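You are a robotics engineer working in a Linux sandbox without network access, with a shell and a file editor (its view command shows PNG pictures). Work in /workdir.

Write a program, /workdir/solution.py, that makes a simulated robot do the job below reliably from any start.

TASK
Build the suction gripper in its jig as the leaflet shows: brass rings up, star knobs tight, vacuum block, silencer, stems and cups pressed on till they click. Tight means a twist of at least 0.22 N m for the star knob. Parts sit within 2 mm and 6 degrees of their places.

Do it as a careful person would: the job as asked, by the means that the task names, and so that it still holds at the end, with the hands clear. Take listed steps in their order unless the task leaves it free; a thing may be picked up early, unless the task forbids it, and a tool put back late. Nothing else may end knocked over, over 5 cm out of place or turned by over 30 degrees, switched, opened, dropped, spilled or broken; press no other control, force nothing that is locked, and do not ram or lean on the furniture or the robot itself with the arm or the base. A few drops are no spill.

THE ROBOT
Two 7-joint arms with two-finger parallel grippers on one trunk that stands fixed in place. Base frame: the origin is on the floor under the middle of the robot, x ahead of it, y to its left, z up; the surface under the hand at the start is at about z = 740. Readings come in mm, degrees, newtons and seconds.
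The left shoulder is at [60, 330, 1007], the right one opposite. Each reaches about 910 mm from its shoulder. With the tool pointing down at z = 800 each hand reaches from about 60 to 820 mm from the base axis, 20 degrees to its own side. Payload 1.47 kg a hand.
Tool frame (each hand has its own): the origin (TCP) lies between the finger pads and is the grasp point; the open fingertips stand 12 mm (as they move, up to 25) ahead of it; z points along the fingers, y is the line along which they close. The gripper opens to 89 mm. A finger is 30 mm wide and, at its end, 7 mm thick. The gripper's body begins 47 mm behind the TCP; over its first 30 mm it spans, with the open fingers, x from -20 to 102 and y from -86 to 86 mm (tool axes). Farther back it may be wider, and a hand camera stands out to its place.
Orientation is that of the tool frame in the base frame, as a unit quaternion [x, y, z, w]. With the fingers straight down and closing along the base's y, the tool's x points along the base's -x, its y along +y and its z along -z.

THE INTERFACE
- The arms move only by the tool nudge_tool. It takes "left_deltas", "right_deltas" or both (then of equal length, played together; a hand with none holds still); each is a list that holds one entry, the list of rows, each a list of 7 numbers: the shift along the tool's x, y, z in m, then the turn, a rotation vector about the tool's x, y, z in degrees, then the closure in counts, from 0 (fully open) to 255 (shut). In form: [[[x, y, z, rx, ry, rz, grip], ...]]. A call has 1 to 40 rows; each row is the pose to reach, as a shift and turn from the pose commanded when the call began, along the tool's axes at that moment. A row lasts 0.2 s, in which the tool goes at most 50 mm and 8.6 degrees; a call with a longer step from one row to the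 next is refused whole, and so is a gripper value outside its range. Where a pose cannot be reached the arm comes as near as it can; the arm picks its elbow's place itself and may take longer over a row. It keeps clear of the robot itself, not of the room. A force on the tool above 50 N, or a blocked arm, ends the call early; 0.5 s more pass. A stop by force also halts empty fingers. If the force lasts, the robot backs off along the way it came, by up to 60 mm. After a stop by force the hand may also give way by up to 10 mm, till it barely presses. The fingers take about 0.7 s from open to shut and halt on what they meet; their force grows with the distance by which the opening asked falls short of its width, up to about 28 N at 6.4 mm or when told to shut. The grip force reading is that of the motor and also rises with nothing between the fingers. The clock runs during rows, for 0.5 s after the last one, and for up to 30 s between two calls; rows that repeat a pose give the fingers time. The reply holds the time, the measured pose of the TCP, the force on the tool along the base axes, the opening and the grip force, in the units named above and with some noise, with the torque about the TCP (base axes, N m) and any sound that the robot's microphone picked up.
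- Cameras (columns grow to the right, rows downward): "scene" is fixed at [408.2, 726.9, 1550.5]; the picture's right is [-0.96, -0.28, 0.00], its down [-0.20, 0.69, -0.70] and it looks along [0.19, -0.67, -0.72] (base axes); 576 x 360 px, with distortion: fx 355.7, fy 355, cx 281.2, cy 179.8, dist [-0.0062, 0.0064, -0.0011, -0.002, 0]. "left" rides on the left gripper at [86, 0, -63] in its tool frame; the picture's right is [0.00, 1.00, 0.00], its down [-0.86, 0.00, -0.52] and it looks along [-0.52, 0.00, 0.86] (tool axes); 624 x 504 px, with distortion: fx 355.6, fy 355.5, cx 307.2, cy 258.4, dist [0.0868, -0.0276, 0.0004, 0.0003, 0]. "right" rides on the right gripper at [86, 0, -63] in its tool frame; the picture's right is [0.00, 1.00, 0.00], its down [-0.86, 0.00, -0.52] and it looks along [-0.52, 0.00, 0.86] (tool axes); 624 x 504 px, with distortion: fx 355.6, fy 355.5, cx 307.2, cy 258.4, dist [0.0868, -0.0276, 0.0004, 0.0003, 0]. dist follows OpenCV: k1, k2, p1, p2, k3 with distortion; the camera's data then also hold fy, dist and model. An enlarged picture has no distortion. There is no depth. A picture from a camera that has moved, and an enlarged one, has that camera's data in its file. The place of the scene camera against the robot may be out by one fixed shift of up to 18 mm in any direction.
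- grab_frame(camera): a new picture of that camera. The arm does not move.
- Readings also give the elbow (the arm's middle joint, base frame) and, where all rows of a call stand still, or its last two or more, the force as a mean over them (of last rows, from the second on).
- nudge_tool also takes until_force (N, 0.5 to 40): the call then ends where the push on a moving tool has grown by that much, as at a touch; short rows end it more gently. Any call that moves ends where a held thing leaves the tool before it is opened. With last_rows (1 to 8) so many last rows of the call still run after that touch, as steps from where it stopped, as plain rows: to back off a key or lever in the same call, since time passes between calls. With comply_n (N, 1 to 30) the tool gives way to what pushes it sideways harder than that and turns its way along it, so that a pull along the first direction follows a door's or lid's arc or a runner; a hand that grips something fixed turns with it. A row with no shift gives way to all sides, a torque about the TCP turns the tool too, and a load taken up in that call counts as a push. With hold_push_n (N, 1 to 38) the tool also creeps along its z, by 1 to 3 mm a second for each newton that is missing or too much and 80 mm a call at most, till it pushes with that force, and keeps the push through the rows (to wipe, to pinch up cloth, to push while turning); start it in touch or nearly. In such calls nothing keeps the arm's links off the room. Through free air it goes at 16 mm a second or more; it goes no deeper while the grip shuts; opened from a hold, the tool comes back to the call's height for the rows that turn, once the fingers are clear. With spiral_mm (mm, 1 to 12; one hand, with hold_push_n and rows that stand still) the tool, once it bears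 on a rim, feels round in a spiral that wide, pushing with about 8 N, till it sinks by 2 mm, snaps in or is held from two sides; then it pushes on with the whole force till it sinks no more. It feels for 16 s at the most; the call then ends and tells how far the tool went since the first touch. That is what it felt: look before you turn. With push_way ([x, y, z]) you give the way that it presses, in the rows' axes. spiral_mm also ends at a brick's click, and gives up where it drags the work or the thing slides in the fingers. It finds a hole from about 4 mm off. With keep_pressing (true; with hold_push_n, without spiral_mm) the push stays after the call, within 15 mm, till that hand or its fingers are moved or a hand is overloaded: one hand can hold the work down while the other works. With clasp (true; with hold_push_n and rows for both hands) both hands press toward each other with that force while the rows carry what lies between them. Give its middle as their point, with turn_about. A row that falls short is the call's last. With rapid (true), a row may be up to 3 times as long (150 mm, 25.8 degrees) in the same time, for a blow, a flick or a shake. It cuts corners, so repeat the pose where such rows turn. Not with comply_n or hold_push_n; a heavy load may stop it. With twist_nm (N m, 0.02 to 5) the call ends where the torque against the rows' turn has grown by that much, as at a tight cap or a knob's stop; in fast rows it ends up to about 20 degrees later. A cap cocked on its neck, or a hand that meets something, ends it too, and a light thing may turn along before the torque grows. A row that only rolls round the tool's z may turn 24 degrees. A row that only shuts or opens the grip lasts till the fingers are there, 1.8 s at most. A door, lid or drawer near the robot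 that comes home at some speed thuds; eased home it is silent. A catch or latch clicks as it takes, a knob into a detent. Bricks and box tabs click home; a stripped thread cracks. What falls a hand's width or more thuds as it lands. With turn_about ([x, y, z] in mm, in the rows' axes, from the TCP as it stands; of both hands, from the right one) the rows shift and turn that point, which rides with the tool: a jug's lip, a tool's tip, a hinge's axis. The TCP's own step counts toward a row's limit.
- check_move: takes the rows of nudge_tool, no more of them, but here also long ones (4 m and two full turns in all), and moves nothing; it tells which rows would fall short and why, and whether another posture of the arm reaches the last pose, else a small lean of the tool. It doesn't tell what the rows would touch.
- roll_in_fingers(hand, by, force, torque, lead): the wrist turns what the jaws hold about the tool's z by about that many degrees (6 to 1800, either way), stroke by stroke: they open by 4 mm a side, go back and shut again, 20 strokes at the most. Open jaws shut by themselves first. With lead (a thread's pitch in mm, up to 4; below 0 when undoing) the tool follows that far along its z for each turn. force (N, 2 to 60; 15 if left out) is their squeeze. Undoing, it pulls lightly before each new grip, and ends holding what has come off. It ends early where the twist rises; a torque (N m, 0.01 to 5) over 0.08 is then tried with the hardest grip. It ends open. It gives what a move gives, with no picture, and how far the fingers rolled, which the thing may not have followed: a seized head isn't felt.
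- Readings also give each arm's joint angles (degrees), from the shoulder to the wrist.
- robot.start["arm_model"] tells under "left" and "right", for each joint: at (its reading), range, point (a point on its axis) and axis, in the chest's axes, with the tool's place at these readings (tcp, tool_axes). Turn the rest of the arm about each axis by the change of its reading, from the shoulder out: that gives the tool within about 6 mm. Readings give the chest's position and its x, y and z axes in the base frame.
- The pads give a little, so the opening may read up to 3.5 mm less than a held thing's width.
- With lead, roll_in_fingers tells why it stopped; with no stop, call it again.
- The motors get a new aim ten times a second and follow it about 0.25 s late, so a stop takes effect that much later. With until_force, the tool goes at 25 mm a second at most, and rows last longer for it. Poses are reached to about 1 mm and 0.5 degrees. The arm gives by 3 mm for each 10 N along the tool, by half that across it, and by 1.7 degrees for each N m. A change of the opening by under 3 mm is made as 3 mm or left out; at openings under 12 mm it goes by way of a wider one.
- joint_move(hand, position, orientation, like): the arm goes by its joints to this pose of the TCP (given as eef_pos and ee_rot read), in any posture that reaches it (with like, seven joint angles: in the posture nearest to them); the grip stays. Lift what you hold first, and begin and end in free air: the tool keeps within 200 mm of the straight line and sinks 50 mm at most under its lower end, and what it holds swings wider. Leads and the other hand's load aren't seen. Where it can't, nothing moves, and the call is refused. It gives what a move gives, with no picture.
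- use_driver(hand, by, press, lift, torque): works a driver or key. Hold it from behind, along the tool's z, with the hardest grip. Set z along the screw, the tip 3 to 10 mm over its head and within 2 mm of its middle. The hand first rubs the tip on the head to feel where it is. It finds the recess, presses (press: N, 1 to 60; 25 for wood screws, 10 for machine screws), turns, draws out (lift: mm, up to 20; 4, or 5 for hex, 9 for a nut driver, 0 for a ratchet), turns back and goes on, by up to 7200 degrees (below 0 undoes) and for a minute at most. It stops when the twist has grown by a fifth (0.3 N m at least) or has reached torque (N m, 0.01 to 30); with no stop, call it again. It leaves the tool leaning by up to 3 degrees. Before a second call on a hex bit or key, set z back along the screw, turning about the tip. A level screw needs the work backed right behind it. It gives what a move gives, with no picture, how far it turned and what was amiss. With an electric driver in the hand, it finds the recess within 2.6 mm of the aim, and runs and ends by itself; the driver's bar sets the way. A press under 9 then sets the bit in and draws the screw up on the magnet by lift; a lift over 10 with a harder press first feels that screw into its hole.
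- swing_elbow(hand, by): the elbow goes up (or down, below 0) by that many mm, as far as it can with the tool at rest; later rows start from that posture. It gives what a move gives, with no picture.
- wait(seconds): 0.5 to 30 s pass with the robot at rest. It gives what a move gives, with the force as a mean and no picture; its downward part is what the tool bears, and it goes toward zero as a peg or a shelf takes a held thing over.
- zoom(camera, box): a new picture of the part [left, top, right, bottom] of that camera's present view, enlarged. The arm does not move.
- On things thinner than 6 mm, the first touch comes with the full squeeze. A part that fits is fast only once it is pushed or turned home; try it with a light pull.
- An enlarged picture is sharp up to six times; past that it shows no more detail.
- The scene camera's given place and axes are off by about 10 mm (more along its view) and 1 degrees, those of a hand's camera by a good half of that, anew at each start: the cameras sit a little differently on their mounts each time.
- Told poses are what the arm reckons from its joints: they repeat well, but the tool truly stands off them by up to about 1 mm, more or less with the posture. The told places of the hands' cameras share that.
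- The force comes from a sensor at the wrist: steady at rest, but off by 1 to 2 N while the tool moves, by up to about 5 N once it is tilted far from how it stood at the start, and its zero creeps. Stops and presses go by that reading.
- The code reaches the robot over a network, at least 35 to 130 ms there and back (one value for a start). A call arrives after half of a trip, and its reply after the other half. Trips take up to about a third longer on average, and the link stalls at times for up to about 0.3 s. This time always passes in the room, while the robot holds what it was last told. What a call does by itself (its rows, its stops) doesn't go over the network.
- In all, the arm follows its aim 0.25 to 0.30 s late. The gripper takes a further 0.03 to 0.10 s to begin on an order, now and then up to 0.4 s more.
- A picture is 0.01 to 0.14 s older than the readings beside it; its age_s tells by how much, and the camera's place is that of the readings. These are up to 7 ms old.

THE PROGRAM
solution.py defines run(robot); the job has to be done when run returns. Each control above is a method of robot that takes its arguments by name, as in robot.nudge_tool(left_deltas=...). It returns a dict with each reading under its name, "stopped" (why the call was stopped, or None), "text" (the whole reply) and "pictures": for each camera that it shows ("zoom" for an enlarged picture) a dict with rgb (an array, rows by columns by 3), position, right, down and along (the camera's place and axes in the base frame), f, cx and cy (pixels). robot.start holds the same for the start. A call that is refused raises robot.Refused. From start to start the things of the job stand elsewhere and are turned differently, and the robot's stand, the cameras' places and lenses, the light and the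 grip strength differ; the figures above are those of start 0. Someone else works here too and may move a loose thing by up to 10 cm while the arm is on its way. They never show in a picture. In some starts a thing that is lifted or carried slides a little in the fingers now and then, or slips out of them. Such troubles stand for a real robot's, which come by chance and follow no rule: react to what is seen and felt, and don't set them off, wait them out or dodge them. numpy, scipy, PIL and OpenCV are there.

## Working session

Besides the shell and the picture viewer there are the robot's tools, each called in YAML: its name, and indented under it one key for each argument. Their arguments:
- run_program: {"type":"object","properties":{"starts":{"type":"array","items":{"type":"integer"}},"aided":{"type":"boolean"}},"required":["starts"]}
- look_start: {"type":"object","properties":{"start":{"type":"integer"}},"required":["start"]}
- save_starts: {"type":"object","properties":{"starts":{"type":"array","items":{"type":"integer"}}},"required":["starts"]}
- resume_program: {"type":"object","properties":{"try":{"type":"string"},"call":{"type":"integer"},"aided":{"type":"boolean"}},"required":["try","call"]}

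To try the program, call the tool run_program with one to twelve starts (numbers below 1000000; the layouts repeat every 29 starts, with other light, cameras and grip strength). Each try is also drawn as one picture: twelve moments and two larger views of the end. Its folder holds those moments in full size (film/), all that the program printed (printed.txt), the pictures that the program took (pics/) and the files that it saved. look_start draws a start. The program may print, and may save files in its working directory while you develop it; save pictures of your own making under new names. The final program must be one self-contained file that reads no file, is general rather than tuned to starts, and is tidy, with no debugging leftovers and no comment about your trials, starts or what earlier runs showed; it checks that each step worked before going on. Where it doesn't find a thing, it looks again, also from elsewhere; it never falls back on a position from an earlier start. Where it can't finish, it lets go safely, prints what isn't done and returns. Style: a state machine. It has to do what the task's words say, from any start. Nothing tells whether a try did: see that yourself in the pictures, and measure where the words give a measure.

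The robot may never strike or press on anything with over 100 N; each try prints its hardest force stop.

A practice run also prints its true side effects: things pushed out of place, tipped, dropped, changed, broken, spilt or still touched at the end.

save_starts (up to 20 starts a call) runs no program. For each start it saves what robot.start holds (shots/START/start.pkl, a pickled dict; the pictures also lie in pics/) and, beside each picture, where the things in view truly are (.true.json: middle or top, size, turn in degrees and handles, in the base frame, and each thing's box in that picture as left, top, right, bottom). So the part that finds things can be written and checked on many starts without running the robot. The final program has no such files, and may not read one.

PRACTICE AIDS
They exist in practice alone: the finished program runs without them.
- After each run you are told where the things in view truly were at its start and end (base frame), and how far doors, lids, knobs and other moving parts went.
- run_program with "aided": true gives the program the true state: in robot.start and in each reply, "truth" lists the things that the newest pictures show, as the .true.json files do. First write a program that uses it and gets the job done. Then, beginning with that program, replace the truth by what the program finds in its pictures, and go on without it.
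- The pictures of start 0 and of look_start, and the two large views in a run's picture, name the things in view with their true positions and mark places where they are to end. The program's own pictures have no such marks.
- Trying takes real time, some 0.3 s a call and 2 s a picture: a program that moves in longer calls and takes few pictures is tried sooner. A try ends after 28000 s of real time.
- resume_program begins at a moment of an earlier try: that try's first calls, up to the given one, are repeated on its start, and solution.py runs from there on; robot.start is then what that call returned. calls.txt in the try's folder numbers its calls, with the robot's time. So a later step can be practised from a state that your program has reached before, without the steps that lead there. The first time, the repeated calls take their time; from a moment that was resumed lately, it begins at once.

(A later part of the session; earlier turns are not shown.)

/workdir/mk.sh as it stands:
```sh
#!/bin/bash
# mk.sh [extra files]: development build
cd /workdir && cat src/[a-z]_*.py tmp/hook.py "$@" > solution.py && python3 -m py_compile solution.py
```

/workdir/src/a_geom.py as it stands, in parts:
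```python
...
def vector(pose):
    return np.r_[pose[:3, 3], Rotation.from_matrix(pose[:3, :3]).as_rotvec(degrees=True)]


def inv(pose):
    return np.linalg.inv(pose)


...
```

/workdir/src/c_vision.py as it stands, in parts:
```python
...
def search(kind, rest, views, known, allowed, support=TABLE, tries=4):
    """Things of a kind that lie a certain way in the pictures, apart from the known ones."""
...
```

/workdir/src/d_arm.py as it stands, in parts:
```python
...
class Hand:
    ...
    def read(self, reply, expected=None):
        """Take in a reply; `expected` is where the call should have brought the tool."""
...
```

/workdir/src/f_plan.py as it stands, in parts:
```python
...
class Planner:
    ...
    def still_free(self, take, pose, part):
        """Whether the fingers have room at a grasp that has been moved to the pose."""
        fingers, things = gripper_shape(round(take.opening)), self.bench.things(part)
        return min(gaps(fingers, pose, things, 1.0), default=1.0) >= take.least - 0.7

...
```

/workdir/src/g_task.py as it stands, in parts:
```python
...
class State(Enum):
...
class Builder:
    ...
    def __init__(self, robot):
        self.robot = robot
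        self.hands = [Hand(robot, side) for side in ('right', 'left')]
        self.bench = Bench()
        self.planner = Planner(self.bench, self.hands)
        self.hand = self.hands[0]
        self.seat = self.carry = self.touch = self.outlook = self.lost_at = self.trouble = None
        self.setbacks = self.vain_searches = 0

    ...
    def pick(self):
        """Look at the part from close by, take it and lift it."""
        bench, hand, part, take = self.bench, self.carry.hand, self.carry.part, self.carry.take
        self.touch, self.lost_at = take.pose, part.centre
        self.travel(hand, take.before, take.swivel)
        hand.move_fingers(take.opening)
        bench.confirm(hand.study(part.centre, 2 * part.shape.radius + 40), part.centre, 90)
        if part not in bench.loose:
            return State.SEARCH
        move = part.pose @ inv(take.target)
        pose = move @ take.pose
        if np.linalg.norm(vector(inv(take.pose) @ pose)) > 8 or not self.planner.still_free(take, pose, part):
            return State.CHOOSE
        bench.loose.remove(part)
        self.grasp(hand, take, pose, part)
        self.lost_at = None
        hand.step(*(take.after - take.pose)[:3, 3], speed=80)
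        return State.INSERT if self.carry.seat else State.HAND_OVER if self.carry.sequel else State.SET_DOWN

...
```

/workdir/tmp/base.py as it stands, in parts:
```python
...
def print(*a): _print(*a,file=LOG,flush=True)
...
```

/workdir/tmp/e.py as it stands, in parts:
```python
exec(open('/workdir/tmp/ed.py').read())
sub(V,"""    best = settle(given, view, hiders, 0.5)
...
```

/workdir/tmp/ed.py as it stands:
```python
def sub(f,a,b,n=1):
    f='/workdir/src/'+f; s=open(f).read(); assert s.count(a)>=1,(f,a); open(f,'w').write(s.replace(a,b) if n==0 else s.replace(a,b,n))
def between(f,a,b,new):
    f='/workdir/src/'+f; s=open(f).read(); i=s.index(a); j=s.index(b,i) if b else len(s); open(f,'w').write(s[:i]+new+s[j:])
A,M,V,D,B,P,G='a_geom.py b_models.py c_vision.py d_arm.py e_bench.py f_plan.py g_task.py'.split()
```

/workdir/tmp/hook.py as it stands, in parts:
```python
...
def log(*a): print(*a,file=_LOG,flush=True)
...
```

View /workdir/runs/057_start76/film.png

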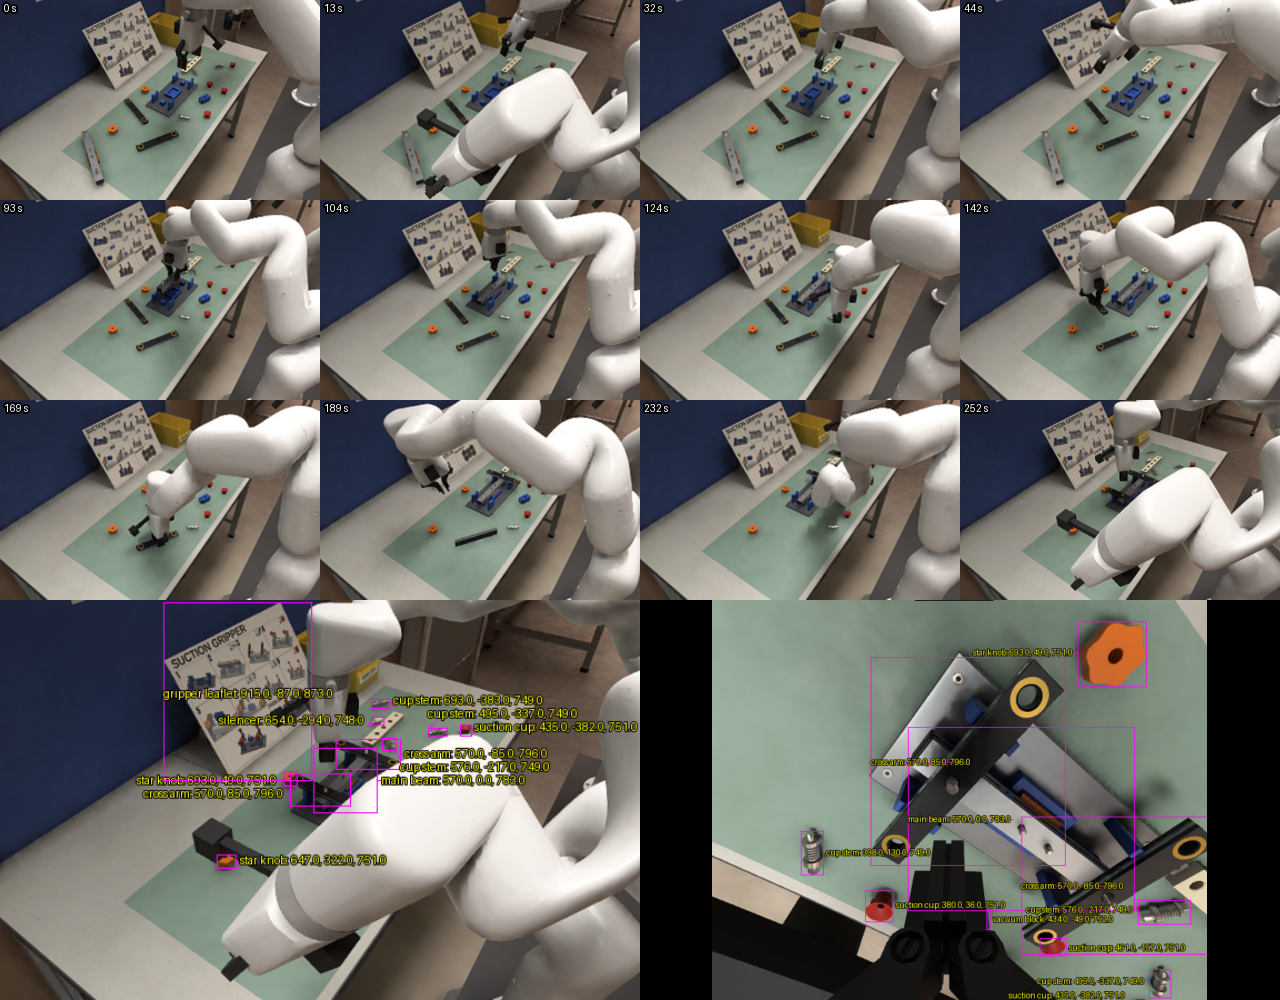

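```bash
cd /workdir; cat > tmp/e1.py <<'E'
exec(open('tmp/ed.py').read())
sub(G,'''        if part not in bench.loose:
            return State.SEARCH
        move = part.pose @ inv(take.target)
        pose = move @ take.pose
        if np.linalg.norm(vector(inv(take.pose) @ pose)) > 8 or not self.planner.still_free(take, pose, part):
            return State.CHOOSE
        bench.loose.remove(part)
''','''        pose = part.pose @ inv(take.target) @ take.pose
        as_planned = part in bench.loose and np.linalg.norm(vector(inv(take.pose) @ pose)) < 8
        if not as_planned or not self.planner.still_free(take, pose, part):
            self.planner.failed += [take.pose] * self.vain_picks
            self.vain_picks += 1
            return State.CHOOSE if part in bench.loose else State.SEARCH
        self.vain_picks = 0
        bench.loose.remove(part)
''')
sub(G,'self.setbacks = self.vain_searches = 0','self.setbacks = self.vain_searches = self.vain_picks = 0')
sub(G,'"""Look at the part from close by, take it and lift it."""','"""Look at the part from close by, take it and lift it; a grasp that the look upsets again is shunned."""')
E
python3 tmp/e1.py; cat src/b_models.py | sed -n 95,214p; grep -n 'STATE pick.*block' runs/056_start75/log.txt | cut -c1-220
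```

```text
    body = (-24, 24, -12.95, 12.95, 0.15, 23.85)
    rings = [(0, 0, 23.9, 5), (-15, 0, 0, 4), (15, 0, 0, 4)]
    return Shape([(*body, BLUE), (-30, 30, -4, 4, 10, 18, YELLOW)], lines=wireframe(*body), rings=rings, step=1.2)


def silencer_shape():
    return lathe([(0, 2.5), (1.5, 4), (10, 4), (10, 8), (36.4, 8), (38, 6.4)], GREY)


def stem_shape():
    profile = [(0, 4.8), (1.2, 6), (11.5, 6), (11.5, 9), (17.5, 9), (17.5, 6.8), (36.5, 6.8), (36.5, 8),
               (40.5, 8), (40.5, 3.5), (47.9, 3.5), (49, 2.4)]
    return lathe(profile, 0, ribs=[(z, 6.8) for z in (20.5, 22.5, 26.5, 28.5, 32.5, 34.5)])


def cup_shape():
    profile = [(0, 9), (9, 9), (12, 12.5), (15, 9.7), (22, 14.9)]
    return lathe(profile, RED, ribs=[(22, 13.9)], bores=[(0, 0, 15.8, 3.6)])


@lru_cache(None)
def gripper_shape(opening):
    """Fingers, body, camera and wrist in the tool frame, at a whole number of mm of opening."""
    half, tip = opening / 2, fingertip(opening)
    knuckle = np.interp(opening, (0, 19, 44, 89), (54, 61, 72, 86))
    boxes = [(-24, 24, -51, 51, -100, -42, 0), (-36, 36, -51, 51, -150, -100, 0), (-57, -24, -30, 30, -120, -78, 0),
             (20, 100, -20, 20, -130, -80, 0), (70, 96, -14, 14, -104, -65, 0), (70, 108, -14, 14, -104, -80, 0)]
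    for s in SIDES:
        boxes += [(-15, 15, half * s, (half + 7) * s, tip - 13, tip, 0),
                  (-15, 15, half * s, (half + 12) * s, tip - 38, tip - 13, 0),
                  (-17, 17, half * s, (half + 26) * s, tip - 56, tip - 36, 0),
                  (-19, 19, min(half, 25) * s, knuckle * s, -95, tip - 52, 0)]
    return Shape(boxes, cores=[(0, 0, -295, 46, -150, 44, 0)], grain=12.0)


def fingertip(opening):
    """How far the fingertips stand ahead of the TCP."""
    return float(np.interp(opening, (0, 19, 44, 68, 89), (24.5, 25, 23.5, 19, 12)))


@dataclass
class Pinch:
    """A way to take a part: the pads close on `centre` along `axis` (None: any diameter), `width` apart.

    The fingers go down to `depth` below the centre; the face that they press on reaches `face` above it.
    """
    centre: tuple
    axis: tuple
    width: float
    depth: float
    face: float = 0.0
    cost: float = 0.0


@dataclass(eq=False)
class Kind:
    """A kind of thing, which looks the same every `period` degrees about its z (0: it is round).

    Its middle lies within `key_reach` of something of the colour `key`. `rests` are the ways it can lie,
    the handiest first. It enters its seat by `entry`, and stands `proud` of it until it is fastened;
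    for that the fingertips come down to the height `top`, `work_opening` apart.
    """
    name: str
    shape: Shape
    period: float = 360.0
    key: int = 0
    key_reach: float = 0.0
    rests: tuple = ()
    pinches: tuple = ()
    entry: float = 0.0
    proud: float = 0.0
    top: float = 0.0
    work_opening: float = 0.0
    grip_opening: float = 0.0

    @property
    def keyed(self):
        """Whether its turn matters in its seat."""
        return self.period == 180

    @property
    def long(self):
        return self.shape.radius > 60


def lying(height, angle, spin=0.0):
    return shift(z=height) @ turn(y=angle) @ turn(z=spin)


JIG = Kind('jig', jig_shape(), 180, BLUE)
RACK = Kind('rack', rack_shape())
BIN = Kind('bin', bin_shape())
LEAFLET = Kind('leaflet', leaflet_shape())
BEAM = Kind('main beam', beam_shape(), 180, ORANGE, 20, rests=(UPRIGHT, lying(21.4, 105, 90)),
            pinches=(*(Pinch((x, 0, 26), Y, 25, 9, 10, abs(x) / 25) for x in (0, -25, 25, -50, 50)),
                     *(Pinch((x, 0, 26), Z, 20, 2, 10, 2.0) for x in (-50, 50))),
            entry=12, top=90)
ARM = Kind('cross arm', arm_shape(), 180, DARK, 6, rests=(UPRIGHT, lying(12.5, 90, 90)),
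           pinches=(*(Pinch((x, 0, 6), Y, 25, 4, 6, abs(x) / 30) for x in (0, -18, 18, -40, 40, -66, 66)),
                    *(Pinch((x, 0, 6), Z, 11.5, 2, 10, 2.0) for x in (0, -35, 35))),
           entry=22, top=50)
KNOB = Kind('star knob', knob_shape(), 60, ORANGE, 6, rests=(UPRIGHT, lying(19, 90), lying(5.2, 36), lying(22, 180)),
            pinches=(Pinch((0, 0, 15), None, 38, 7, 6), Pinch((0, 0, 11), Z, 22, 7, 6, 1.0)),
            entry=10.3, proud=7.3, top=9.5, work_opening=52)
BLOCK = Kind('vacuum block', block_shape(), 180, BLUE, 6, rests=(UPRIGHT, lying(13, 90, 90), lying(24, 180)),
             pinches=(*(Pinch((x, 0, 12), Y, 26, 8, 10, abs(x) / 20) for x in (0, -12, 12)),
                      Pinch((0, 0, 14), X, 60, 10, 0, 1.5), Pinch((0, 0, 12), Z, 24, 8, 10, 1.0)),
             entry=6, proud=1, top=24, work_opening=14)
SILENCER = Kind('silencer', silencer_shape(), 0, GREY, 0, rests=(lying(8, 90), lying(38, 180)),
                pinches=(Pinch((0, 0, 27), None, 16, 6.5, 2), Pinch((0, 0, 33), None, 16, 6.5, 2, 0.3),
                         Pinch((0, 0, 17), None, 16, 6.5, 2, 0.3), Pinch((0, 0, 19), Z, 38, 6.5, 0, 1.0)),
                entry=10, proud=1.5, top=38)
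STEM = Kind('cup stem', stem_shape(), 0, rests=(lying(9.6, 92.4),),
            pinches=(Pinch((0, 0, 15), None, 18, 7.5), Pinch((0, 0, 38.5), None, 16, 6.5, 0, 2.0),
                     Pinch((0, 0, 24.5), Z, 49, 7, 0, 1.0)),
            entry=11.5, proud=1.5, top=49)
CUP = Kind('suction cup', cup_shape(), 0, RED, 4,
           rests=(UPRIGHT, lying(8.8, 75), lying(19.5, 103), lying(22, 180)),
           pinches=(Pinch((0, 0, 20), None, 30, 10), Pinch((0, 0, 12), None, 30, 9, 0, 1.5)),
           entry=8.5, proud=1.5, top=22, work_opening=10, grip_opening=19)
331:STATE pick t=683.4 call 246 real=1117 cpu=118 rss=385 vacuum block l at [ 277. -220.  752.] q 0.94 tilt 0 w 26/38 sw 0 cost 0.0 least 1.0 -> seat [470. -50. 791.] tilt 0 op 38 sw 0 cost 0.1
468:STATE pick t=803.3 call 344 real=1361 cpu=125 rss=385 vacuum block r at [321. -39. 752.] q 0.99 tilt 0 w 26/38 sw 0 cost 0.0 least 1.0 -> seat [470. -50. 791.] tilt 0 op 38 sw 0 cost 0.1
```

```bash
cd /workdir; sed -n 331,495p runs/056_start75/log.txt | grep -v '^      view' | grep -v 'sinks_in' | cut -c1-170; sed -n 331,360p runs/056_start75/log.txt | grep sinks_in | cut -c1-170
```

```text
STATE pick t=683.4 call 246 real=1117 cpu=118 rss=385 vacuum block l at [ 277. -220.  752.] q 0.94 tilt 0 w 26/38 sw 0 cost 0.0 least 1.0 -> seat [470. -50. 791.] tilt 0 
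    686.1 #247 l drive [ 276.2 -220.8  838.3] err [-0.3 -0.4 -0.3] F [ 0.2  0.1 -0.7] T 0.01 op 51.6 J [69 31  0 96  0 53  1] 
    687.3 #248 l move_fingers [ 276.5 -220.6  838.3] err [ 0.1 -0.1 -0.2] F [ 0.3  0.2 -0.8] T 0.0 op 37.7 J [69 31  0 96  0 53  1] 
  CONFIRM vacuum block  q 0.99 moved 1.7 
    688.7 #251 l grasp [ 276.3 -218.6  823.4] err [ 0.3  0.2 -0. ] F [ 0.3  0.6 -0.6] T 0.0 op 37.7 J [68 32  0 97  0 51  0] 
    691.7 #252 l grasp [ 275.7 -218.6  768.4] err [-0.3  0.2 -0. ] F [ 0.3  0.5 -0.5] T 0.0 op 37.7 J [68 38  0 98  0 44  1] 
    692.9 #253 l move_fingers [ 275.8 -218.5  768.5] err [-0.1  0.3  0.1] F [ 0.3  0.6 -0.4] T 0.0 op 26.1 J [68 38  0 98  0 44  1] 
    694.7 #254 l pick [ 331.1 -218.4  823.6] err [0.2 0.3 0.2] F [ 0.6  0.1 -1.1] T 0.0 op 26.1 J [64 36  0 90  0 53 -4] 
STATE insert t=694.7 call 254 real=1131 cpu=118 rss=385 
    698.5 #255 l drive [469.4 -49.7 940.8] err [-0.3  0.3  0.4] F [ 0.2  0.  -1.1] T 0.0 op 26.1 J [ 44  18  -2  99   0  63 132] 
    699.5 #256 l drive [469.8 -50.1 880.9] err [0.  0.  0.4] F [ 0.2  0.4 -1.3] T 0.0 op 26.1 J [ 44  22  -1 103   1  55 132] 
    700.9 #257 l insert [470.  -50.1 847. ] err [0.2 0.  0.5] F [ 0.3  0.  -1.5] T 0.01 op 26.1 J [ 44  25  -1 105   1  50 132] 
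  HELD vacuum block shift [-0.2  0.2 -0.1] turn [-0.1 -0.   0.5] q 1.00 
  DRIFT [0.5, 1.26, 0.37, 0.09, 0.28, 0.08] q 0.74 beam [-0.2  0.2  0.  -0.   0.  -0.4]
  SINK vacuum block False  [-0.1  0.2]
    706.2 #263 l insert [470.2 -48.6 847.8] err [-0.   0.5  0.9] F [ 0.1  0.1 -0.9] T 0.0 op 26.1 J [ 44  25  -2 104   1  51 133] 
  HELD vacuum block shift [-0. -0. -0.] turn [ 0.1 -0.   0.1] q 1.00 
  DRIFT [0.27, 1.18, 0.24, 0.06, 0.23, 0.34] q 0.74 beam [-0.1  0.2  0.  -0.  -0.  -0.7]
  SINK vacuum block False  [1.  0.2]
  SINK vacuum block False  [-0.7  1.3]
  SINK vacuum block False  [-1.2 -0.1]
  SINK vacuum block False  [-1.2  0.4]
  SINK vacuum block False  [0.6 0.1]
  SINK vacuum block False  [0.5 0.3]
  SINK vacuum block False  [0.5 0.7]
  SINK vacuum block False  [-0.1  0.6]
  SINK vacuum block False  [0.8 1.1]
    738.5 #293 l insert [470.9 -48.3 847.2] err [0.9 0.6 0.5] F [ 0.4  0.4 -1.5] T 0.01 op 26.1 J [ 44  25  -2 105   1  51 133] 
  HELD vacuum block shift [-0.1 -0.   0.1] turn [ 0.3 -0.2  0. ] q 1.00 
  DRIFT [0.62, 1.13, 0.52, 0.04, 0.28, 0.35] q 0.67 beam [ 0.1  0.2  0.  -0.  -0.  -0.7]
  SINK vacuum block False  [ 0.4 -0. ]
  SINK vacuum block False  [-0.3  0.3]
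  SINK vacuum block False  [-1.3 -0.5]
  SINK vacuum block False  [ 0.1 -0.1]
  SINK vacuum block False  [-0.8 -0.9]
  SINK vacuum block False  [-0.4  0.7]
  SINK vacuum block False  [ 0.1 -0.9]
  SINK vacuum block False  [-0.1 -0.2]
  SINK vacuum block False  [0.6 0.3]
  SINK vacuum block False  [-0.4  0.5]
  SINK vacuum block False  [-0.6  0. ]
  SINK vacuum block False  [ 0.1 -0.2]
  SINK vacuum block False  [-1.3 -0.4]
SETBACK Setback('the part does not go into its seat')
STATE recover t=782.8 call 334 real=1323 cpu=120 rss=385 Setback('the part does not go into its seat')
    784.4 #335 l recover [472.1 -48.9 868.6] err [-0.6 -0.1  0.5] F [ 0.   0.2 -1.1] T 0.01 op 26.1 J [ 45  23  -3 103   0  54 134] 
STATE set_down t=784.4 call 335 real=1325 cpu=120 rss=385 
    790.7 #336 l drive [322.1 -38.4 823.9] err [-0.1 -0.2  0.3] F [ 0.   0.  -1.3] T 0.01 op 26.1 J [  51   10    4  131   -1   39 -124] 
    792.1 #337 l set_down [322.2 -38.2 783.7] err [0.  0.  0.1] F [ 0.4  0.2 -1.2] T 0.01 op 26.1 J [  51   15    4  132   -2   33 -123] 
    794.3 #338 l set_down [322.3 -38.7 768.3] err [ 0.1 -0.5  8.7] F [ 0.6  0.6 -0.3] T 0.01 op 26.1 J [  51   18    4  132   -2   31 -123] stopped in row 8 (left hand): 
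    795.5 #339 l move_fingers [322.6 -38.  768.4] err [0.3 0.7 0.1] F [ 0.2  0.1 -0.6] T 0.01 op 41.5 J [  51   18    4  132   -2   31 -123] 
    796.9 #340 l let_go [322.6 -38.1 823.6] err [0.2 0.4 0.3] F [-0.1  0.2 -1. ] T 0.0 op 41.5 J [  50   10    5  131   -1   39 -124] 
STATE search t=796.9 call 340 real=1347 cpu=120 rss=385 
    803.3 #341 l drive [ 322.   -79.1 1001.8] err [ 0.  -0.1  0.2] F [-0.1  1.2 -1.1] T 0.0 op 41.5 J [ 65  27  -1  75 -13 106 154] 
  CONFIRM 
  FOUND {} knob:0.97 knob:0.99  arm:0.91  arm:0.90 beam:0.94 jig:0.89  cup:0.65  cup:0.70  cup:0.70  cup:0.66 stem:0.73 stem:0.67 stem:0.59 ncer:0.64 stem:0.72 lock:0.99 
STATE choose t=803.3 call 344 real=1361 cpu=125 rss=385 
STATE pick t=803.3 call 344 real=1361 cpu=125 rss=385 vacuum block r at [321. -39. 752.] q 0.99 tilt 0 w 26/38 sw 0 cost 0.0 least 1.0 -> seat [470. -50. 791.] tilt 0 op 
    813.6 #345 l drive [ 338.8  559.6 1052.1] err [-0.2 -0.4  0.6] F [ 2.5  0.1 -0.7] T 0.0 op 41.5 J [-50 -40  -2 146  28  57 -63] 
    816.7 #346 r drive [320.8 -38.8 838.8] err [-0.6  0.2  0.2] F [0.4 0.  0. ] T 0.0 op 0.0 J [ 43  -3   5 144   0  39  47] 
    818.1 #347 r move_fingers [321.6 -39.2 838.8] err [ 0.4 -0.2  0.2] F [ 0.4  0.1 -0.1] T 0.0 op 38.0 J [ 43  -3   5 144   0  39  47] 
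  CONFIRM vacuum block  q 1.00 moved 1.2 
    819.7 #350 r grasp [320.2 -39.8 823.6] err [-0.3  0.1  0.1] F [0.4 0.1 0.1] T 0.01 op 38.0 J [ 43  -1   5 145   0  36  48] 
    822.9 #351 r grasp [320.6 -40.  768.5] err [ 0.  -0.1 -0. ] F [ 0.4 -0.2 -0.2] T -0.01 op 38.0 J [ 43   8   5 146  -2  26  49] 
    824.1 #352 r move_fingers [320.6 -40.1 768.5] err [ 0.  -0.1 -0. ] F [ 0.5 -0.1  0. ] T 0.0 op 26.1 J [ 43   8   5 146  -2  26  49] 
    825.7 #353 r pick [331.4 -40.1 823.6] err [ 0.2 -0.1  0.1] F [ 0.4  0.  -0.9] T 0.0 op 26.1 J [ 42   0   5 143   0  36  46] 
STATE insert t=825.7 call 353 real=1379 cpu=126 rss=385 
    828.2 #354 r drive [470.2 -49.7 880.1] err [ 0.6 -0.2 -0.5] F [ 0.3 -0.1 -1. ] T 0.0 op 26.1 J [ 38  11  -3 119   1  51 123] 
    829.6 #355 r insert [469.6 -49.8 846.1] err [-0.  -0.3 -0.5] F [ 0.3  0.1 -0.9] T 0.0 op 26.1 J [ 34  14   0 121   0  46 124] 
  HELD vacuum block shift [ 0.3 -0.1 -1.2] turn [-0.2  0.2  0.4] q 0.96 
  DRIFT [0.61, 0.34, 0.99, -0.56, -0.31, -0.0] q 0.93 beam [ 0.7  0.1  0.  -0.  -0.  -0.4]
  SINK vacuum block True h 1.0 [ 0.3 -0. ]
    834.5 #360 r move_fingers [470.2 -47.8 820.3] err [0. 0. 0.] F [ 0.5 -0.1  0.1] T 0.0 op 37.7 J [ 35  17   0 122  -1  41 125] 
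    836.0 #361 r let_go [470.2 -47.7 875.9] err [0.  0.1 0.6] F [ 0.4 -0.1 -0.1] T 0.0 op 37.7 J [ 35  11   0 119  -1  49 125] 
STATE inspect t=836.0 call 361 real=1399 cpu=127 rss=385 
    839.4 #362 r drive [470.4 -48.8 882.3] err [0.5 0.2 0.5] F [0.7 0.  0. ] T 0.0 op 37.7 J [ 33  11   1 118   0  51   0] 
    840.8 #363 r move_fingers [470.4 -48.8 882.3] err [0.4 0.2 0.4] F [ 0.6 -0.1  0. ] T 0.0 op 13.6 J [ 33  11   1 118   0  51   0] 
    702.5 #260 l sinks_in [470.  -49.4 828.1] err [-0.2 -0.3  0.2] F [ 0.   0.  -1.2] T 0.0 op 26.1 J [ 44  27  -1 105   1  48 133] 
    704.0 #261 l sinks_in [470.1 -49.4 822.9] err [-0.1 -0.3  4.5] F [ 0.8  0.1 -1.6] T -0.01 op 26.1 J [ 44  27  -1 106   1  48 132] stopped in row 4 (left hand): TOUCH
    705.0 #262 l sinks_in [470.1 -48.9 828.3] err [-0.1  0.2  0.4] F [ 0.5  0.4 -1.1] T 0.0 op 26.1 J [ 44  27  -2 105   1  49 133] 
    707.9 #266 l sinks_in [470.  -48.8 828. ] err [-0.   0.1  0.3] F [ 0.1  0.  -0.9] T 0.01 op 26.1 J [ 44  26  -2 106   1  48 133] 
    709.3 #267 l sinks_in [469.7 -49.4 823.9] err [-0.3 -0.5  5.7] F [-0.3 -0.1 -0.2] T 0.0 op 26.1 J [ 44  27  -2 106   1  47 133] stopped in row 4 (left hand): TOUCH
    710.3 #268 l sinks_in [471.  -48.7 827.7] err [ 1.   0.2 -0. ] F [ 0.2  0.2 -1. ] T 0.0 op 26.1 J [ 44  27  -2 105   1  49 133] 
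```

```bash
cd /workdir; sed -n 331,490p runs/056_start75/log.txt | grep -E 'TOUCH|sinks_in.*r ' | cut -c1-110 | head -30; sed -n 470,495p runs/056_start75/log.txt | grep 'sinks_in' | cut -c1-130;  grep -h 'SINK vacuum' runs/05[36]_*/log.txt runs/04[89]_*/log.txt | cut -c1-40 | sort | uniq -c | sort -k5 | awk '{print $1,$5,$6,$7}' | head -40; sed -n 60,96p src/b_models.py
```

```text
    702.5 #260 l sinks_in [470.  -49.4 828.1] err [-0.2 -0.3  0.2] F [ 0.   0.  -1.2] T 0.0 op 26.1 J [ 44  27
    704.0 #261 l sinks_in [470.1 -49.4 822.9] err [-0.1 -0.3  4.5] F [ 0.8  0.1 -1.6] T -0.01 op 26.1 J [ 44  
    705.0 #262 l sinks_in [470.1 -48.9 828.3] err [-0.1  0.2  0.4] F [ 0.5  0.4 -1.1] T 0.0 op 26.1 J [ 44  27
    707.9 #266 l sinks_in [470.  -48.8 828. ] err [-0.   0.1  0.3] F [ 0.1  0.  -0.9] T 0.01 op 26.1 J [ 44  2
    709.3 #267 l sinks_in [469.7 -49.4 823.9] err [-0.3 -0.5  5.7] F [-0.3 -0.1 -0.2] T 0.0 op 26.1 J [ 44  27
    710.3 #268 l sinks_in [471.  -48.7 827.7] err [ 1.   0.2 -0. ] F [ 0.2  0.2 -1. ] T 0.0 op 26.1 J [ 44  27
    711.3 #269 l sinks_in [469.2 -48.1 827.7] err [ 0.6  0.8 -0. ] F [ 0.3  0.3 -1. ] T 0.0 op 26.1 J [ 44  27
    712.8 #270 l sinks_in [469.8 -49.5 823.7] err [ 1.2 -0.6  5.5] F [0.4 0.1 0.4] T -0.02 op 26.1 J [ 44  27 
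    713.8 #271 l sinks_in [467.9 -47.6 827.8] err [-0.7  1.3  0.1] F [ 0.1  0.1 -1. ] T 0.0 op 26.1 J [ 44  26
    714.8 #272 l sinks_in [468.8 -49.  827.5] err [-0.3  0.9 -0.2] F [ 0.   0.2 -1. ] T 0.0 op 26.1 J [ 45  26
    716.2 #273 l sinks_in [469.5 -49.4 823.8] err [0.4 0.5 5.6] F [ 2.5 -1.  -0.1] T -0.03 op 26.1 J [ 45  27 
    717.2 #274 l sinks_in [467.9 -50.  827.2] err [-1.2 -0.1 -0.5] F [ 0.3 -0.2 -0.9] T 0.0 op 26.1 J [ 44  26
    718.2 #275 l sinks_in [467.9 -47.6 828. ] err [-1.2  0.4  0.3] F [ 0.2  0.3 -0.9] T 0.0 op 26.1 J [ 44  26
    719.6 #276 l sinks_in [469.  -48.5 824.7] err [-0.1 -0.5  6.5] F [ 1.2 -1.4 -0.2] T -0.02 op 26.1 J [ 44  
    720.6 #277 l sinks_in [467.9 -47.6 827.6] err [-1.2  0.4 -0.1] F [-0.1  0.2 -0.7] T 0.0 op 26.1 J [ 45  26
    721.6 #278 l sinks_in [469.2 -50.2 827.4] err [-0.8  0.1 -0.3] F [-0.4  0.2 -0.9] T 0.0 op 26.1 J [ 45  27
    722.9 #279 l sinks_in [469.3 -49.9 823.6] err [-0.7  0.4  5.4] F [ 0.1  0.5 -0.7] T 0.0 op 26.1 J [ 45  27
    723.9 #280 l sinks_in [470.6 -50.2 827.8] err [0.6 0.1 0.1] F [ 0.1 -0.2 -1.6] T 0.0 op 26.1 J [ 44  27  -
    724.9 #281 l sinks_in [470.1 -47.6 827.7] err [ 0.1 -0.1 -0. ] F [ 0.3  0.  -1.3] T 0.01 op 26.1 J [ 44  2
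    726.1 #282 l sinks_in [470.5 -47.3 826. ] err [0.5 0.2 7.8] F [-0.4  0.1 -0.2] T -0.01 op 26.1 J [ 44  27 
    727.1 #283 l sinks_in [470.5 -47.2 827.8] err [0.5 0.3 0.1] F [ 0.3  0.3 -1.1] T 0.01 op 26.1 J [ 44  26  
    728.1 #284 l sinks_in [470.8 -49.6 827.4] err [-0.2  0.3 -0.3] F [-0.1  0.2 -1.4] T 0.0 op 26.1 J [ 44  27
    729.4 #285 l sinks_in [470.2 -50.5 824.3] err [-0.8 -0.6  6.1] F [-0.1  0.7 -1.2] T 0.0 op 26.1 J [ 45  27
    730.4 #286 l sinks_in [471.5 -49.2 827.6] err [ 0.5  0.7 -0.1] F [ 0.   0.3 -1.1] T 0.0 op 26.1 J [ 44  26
    731.4 #287 l sinks_in [471.7 -48.  828.3] err [ 0.7 -0.   0.6] F [ 0.   0.  -1.4] T 0.01 op 26.1 J [ 44  2
    732.8 #288 l sinks_in [471.7 -48.4 826. ] err [ 0.7 -0.4  7.8] F [ 0.3  0.1 -0.3] T 0.01 op 26.1 J [ 44  2
    733.9 #289 l sinks_in [470.9 -47.4 828. ] err [-0.1  0.6  0.3] F [ 0.1  0.3 -1. ] T 0.0 op 26.1 J [ 44  26
    734.9 #290 l sinks_in [470.5 -48.5 827.5] err [-0.9  0.4 -0.2] F [ 0.1  0.1 -1.2] T 0.0 op 26.1 J [ 44  27
    736.3 #291 l sinks_in [470.  -49.4 823.3] err [-1.4 -0.5  5.1] F [-1.9 -1.6 -2.1] T -0.02 op 26.1 J [ 44  
    737.3 #292 l sinks_in [472.2 -47.8 829.1] err [0.8 1.1 1.4] F [ 0.5  0.  -1.5] T 0.01 op 26.1 J [ 44  26  
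    831.7 #358 r sinks_in [469.3 -47.6 827.3] err [-0.6  0.2 -0. ] F [ 0.4  0.  -0.5] T 0.0 op 26.1 J [ 35  16   0 122  -1  42 125
    833.3 #359 r sinks_in [470.2 -47.8 820.3] err [ 0.3 -0.   2.5] F [ 0.2 -0.4  0.2] T 0.0 op 26.1 J [ 35  17   0 122  -1  41 125
1 False [ 0.1
1 False [ 0.1
2 False [ 0.1
1 False [ 0.3
1 False [ 0.4
1 False [ 0.4
1 False [ 0.4
1 False [ 0.8
1 False [-0.1 0.2]
1 False [-0.1 0.6]
1 False [-0.1 -0.2]
1 False [-0.2 -0.7]
1 False [-0.3 0.3]
1 False [-0.4 0.2]
2 False [-0.4 0.5]
2 False [-0.4 0.7]
1 False [-0.4 -0.5]
1 False [-0.5 0.5]
1 False [-0.6 0.
1 False [-0.7 1.3]
1 False [-0.8 0.1]
1 False [-0.8 -0.9]
1 False [-1.1 -0.5]
1 False [-1.2 0.4]
1 False [-1.2 -0.1]
1 False [-1.3 -0.4]
1 False [-1.3 -0.5]
1 False [0. 0.]
1 False [0.1 0.
1 False [0.3 0.7]
1 False [0.3 0.8]
1 False [0.5 0.
1 False [0.5 0.3]
1 False [0.5 0.7]
1 False [0.6 0.1]
1 False [0.6 0.3]
1 False [0.8 0.3]
1 False [0.8 1.1]
1 False [1. 0.2]
1 True h -0.1
    lines += [(face(-201, s), face(201, s)) for s in (2, 11, 98, 187)]
    return Shape(boxes, lines=lines, step=8.0, grain=12.0, see_through=True)


def beam_shape():
    bar, foot = (-114.8, 114.8, -12.6, 12.6, 15.7, 35.8), (-24.4, 24.4, -17.9, 17.9, 0, 15.7)
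    pegs = [(x * s, r, z) for s in SIDES for x, r, z in ((85, 3.85, 58), (15, 2.9, 42))]
    return Shape([(*bar, METAL), (*foot, ORANGE)], cones=[(x, 0, 35.8, r, z - 1, r, METAL) for x, r, z in pegs],
                 lines=wireframe(*bar) + wireframe(*foot), rings=[(x, 0, z, r - 0.85) for x, r, z in pegs])


def arm_shape():
    bar = (-85, 85, -12.5, 12.5, 0.3, 11.7)
    rings = [(70 * s, 0, 12, r) for s in SIDES for r in (7.3, 11)] + [(0, 0, 12, 5.3)]
    shape = Shape([(*bar, DARK)], lines=wireframe(*bar), rings=rings, step=1.5)
    ringed = (shape.skin[:, 2] > 11.6) & (np.hypot(np.abs(shape.skin[:, 0]) - 70, shape.skin[:, 1]) < 13)
    groove = (np.abs(shape.skin[:, 1]) > 12.4) & (np.abs(shape.skin[:, 2] - 6) < 2)
    shape.colours[ringed | groove] = 0
    brass = np.vstack([circle(70 * s, 0, 12, 9.2, 1.0)[0] for s in SIDES])
    shape.skin = np.vstack([shape.skin, brass])
    shape.colours = np.r_[shape.colours, np.full(len(brass), YELLOW | CREAM)]
    return shape


def knob_shape():
    t = np.radians(np.arange(0, 360, 5))
    r = 17.8 + 1.3 * np.cos(6 * t)
    lines = [line for z, inset in ((8.4, 0), (21.3, 0), (22, 0.7))
             for line in loop(np.c_[(r - inset) * np.cos(t), (r - inset) * np.sin(t), z + 0 * t])]
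    lobes = [(13.6 * np.cos(a), 13.6 * np.sin(a), 8.4, 5.3, 21.4, 5.3, ORANGE) for a in t[::12]]
    return Shape(cones=[(0, 0, 0, 8.9, 8.4, 8.9, ORANGE)], cores=[(0, 0, 8.4, 16.3, 21.4, 16.3, ORANGE), *lobes],
                 lines=lines, rings=[(0, 0, 21.5, 4.35), (0, 0, 0, 4.7), (0, 0, 0, 8.9)])


def block_shape():
    body = (-24, 24, -12.95, 12.95, 0.15, 23.85)
    rings = [(0, 0, 23.9, 5), (-15, 0, 0, 4), (15, 0, 0, 4)]
```

```bash
cd /workdir; cat > tmp/t8.py <<'E'
import re,glob,collections
H=collections.defaultdict(list)
for f in sorted(glob.glob('runs/04[89]_*/log.txt')+glob.glob('runs/05[36]_*/log.txt')):
    L=open(f).read().split('\n'); last=None; bear=''
    for l in L:
        m=re.search(r'sinks_in \[.*?\] err \[\s*(\S+)\s+(\S+)\s+(\S+?)\s*\].*TOUCH',l)
        if m: last=float(m[3])-1.5
        if 'BEAR limit 8' in l: bear='b'
        m=re.search(r'SINK (\w+ \w+|silencer) (True|False)',l)
        if m:
            if last is not None: H[m[1],m[2]].append('%.1f%s'%(last,bear))
            else: H[m[1],m[2]+'-notouch'].append('')
            last=None; bear=''
for k in sorted(H): print(k,len(H[k]),' '.join(sorted(H[k],key=lambda s:float(s.rstrip('b') or 0))[-45:]))
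E
python3 tmp/t8.py
```

```text
('cross arm', 'True') 13 -0.8 -0.6 -0.5 -0.4 -0.3 -0.2 -0.2 -0.2 -0.1 0.0 0.2 0.2 0.6
('cross arm', 'True-notouch') 40                                        
('cup stem', 'False') 1 7.8
('cup stem', 'True') 3 0.2 1.6 6.1b
('cup stem', 'True-notouch') 97                                             
('main beam', 'False') 5 10.5 10.9 11.1 11.5 11.5
('main beam', 'True') 12 -0.2 -0.2 0.0 0.0 0.0 0.2 0.3 0.3 0.3 0.4 0.5 0.7
('main beam', 'True-notouch') 15               
('silencer', 'False') 11 5.6 6.0 6.2 6.3 6.4 6.5 6.6 6.9 6.9 7.6 7.8
('silencer', 'True') 16 0.0 0.1 0.2 0.3 0.3 0.3 0.4 0.4 0.6 0.6 0.7 0.9 0.9 0.9 1.7b 5.4b
('silencer', 'True-notouch') 9         
('star knob', 'True') 35 -1.4 -0.6 -0.4 -0.2 -0.1 -0.1 -0.1 0.0 0.0 0.1 0.1 0.2 0.2 0.2 0.2 0.2 0.3 0.3 0.3 0.3 0.3 0.3 0.3 0.4 0.4 0.4 0.4 0.5 0.5 0.6 0.7 0.7 0.7 1.1 1.4
('star knob', 'True-notouch') 16                
('suction cup', 'False') 37 4.0 4.1 4.1 4.1 4.2 4.2 4.4 4.7 5.0 5.1 5.2 5.2 5.4 5.5 5.6 5.7 5.8 6.1 6.4 6.6 6.7 6.7 7.0 7.2 7.3 7.3 7.4 7.5 7.8 7.8 8.8 8.8 9.2 9.4 9.5 9.8 9.8
('suction cup', 'True') 21 -0.4 -0.2 -0.1 -0.1 -0.1 0.1 0.2 0.3 0.4 0.8 0.8 1.1 1.1 1.3 1.5 2.1b 2.4b 2.6b 2.6b 3.8b 3.9b
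('suction cup', 'True-notouch') 79                                             
('vacuum block', 'False') 42 2.8 3.0 3.4 3.5 3.6 3.6 3.6 3.7 3.7 3.8 3.9 4.0 4.0 4.1 4.1 4.1 4.2 4.3 4.5 4.6 4.7 4.7 4.9 5.0 5.1 5.1 5.3 5.3 5.4 5.6 5.7 6.1 6.3 6.3 6.3 6.3 6.3 6.4 6.4 6.5 6.8 6.9
('vacuum block', 'True') 19 -0.8 -0.3 -0.3 -0.3 -0.1 0.0 0.0 0.1 0.3 0.4 0.5 0.5 0.5 0.6 0.6 0.7 0.7 1.0 1.2
('vacuum block', 'True-notouch') 6      
```

```bash
cd /workdir; cat > tmp/e1.py <<'E'
exec(open('tmp/ed.py').read())
sub(M,"entry=6, proud=1, top=24","entry=8, proud=1, top=24")
E
python3 tmp/e1.py; awk 'length>120' src/*.py; ./mk.sh; rm -rf old/src_058; cp -r src old/src_058; df -h /workdir | tail -1
```

```text
/dev/vda        252G   17G   65G  21% /
```

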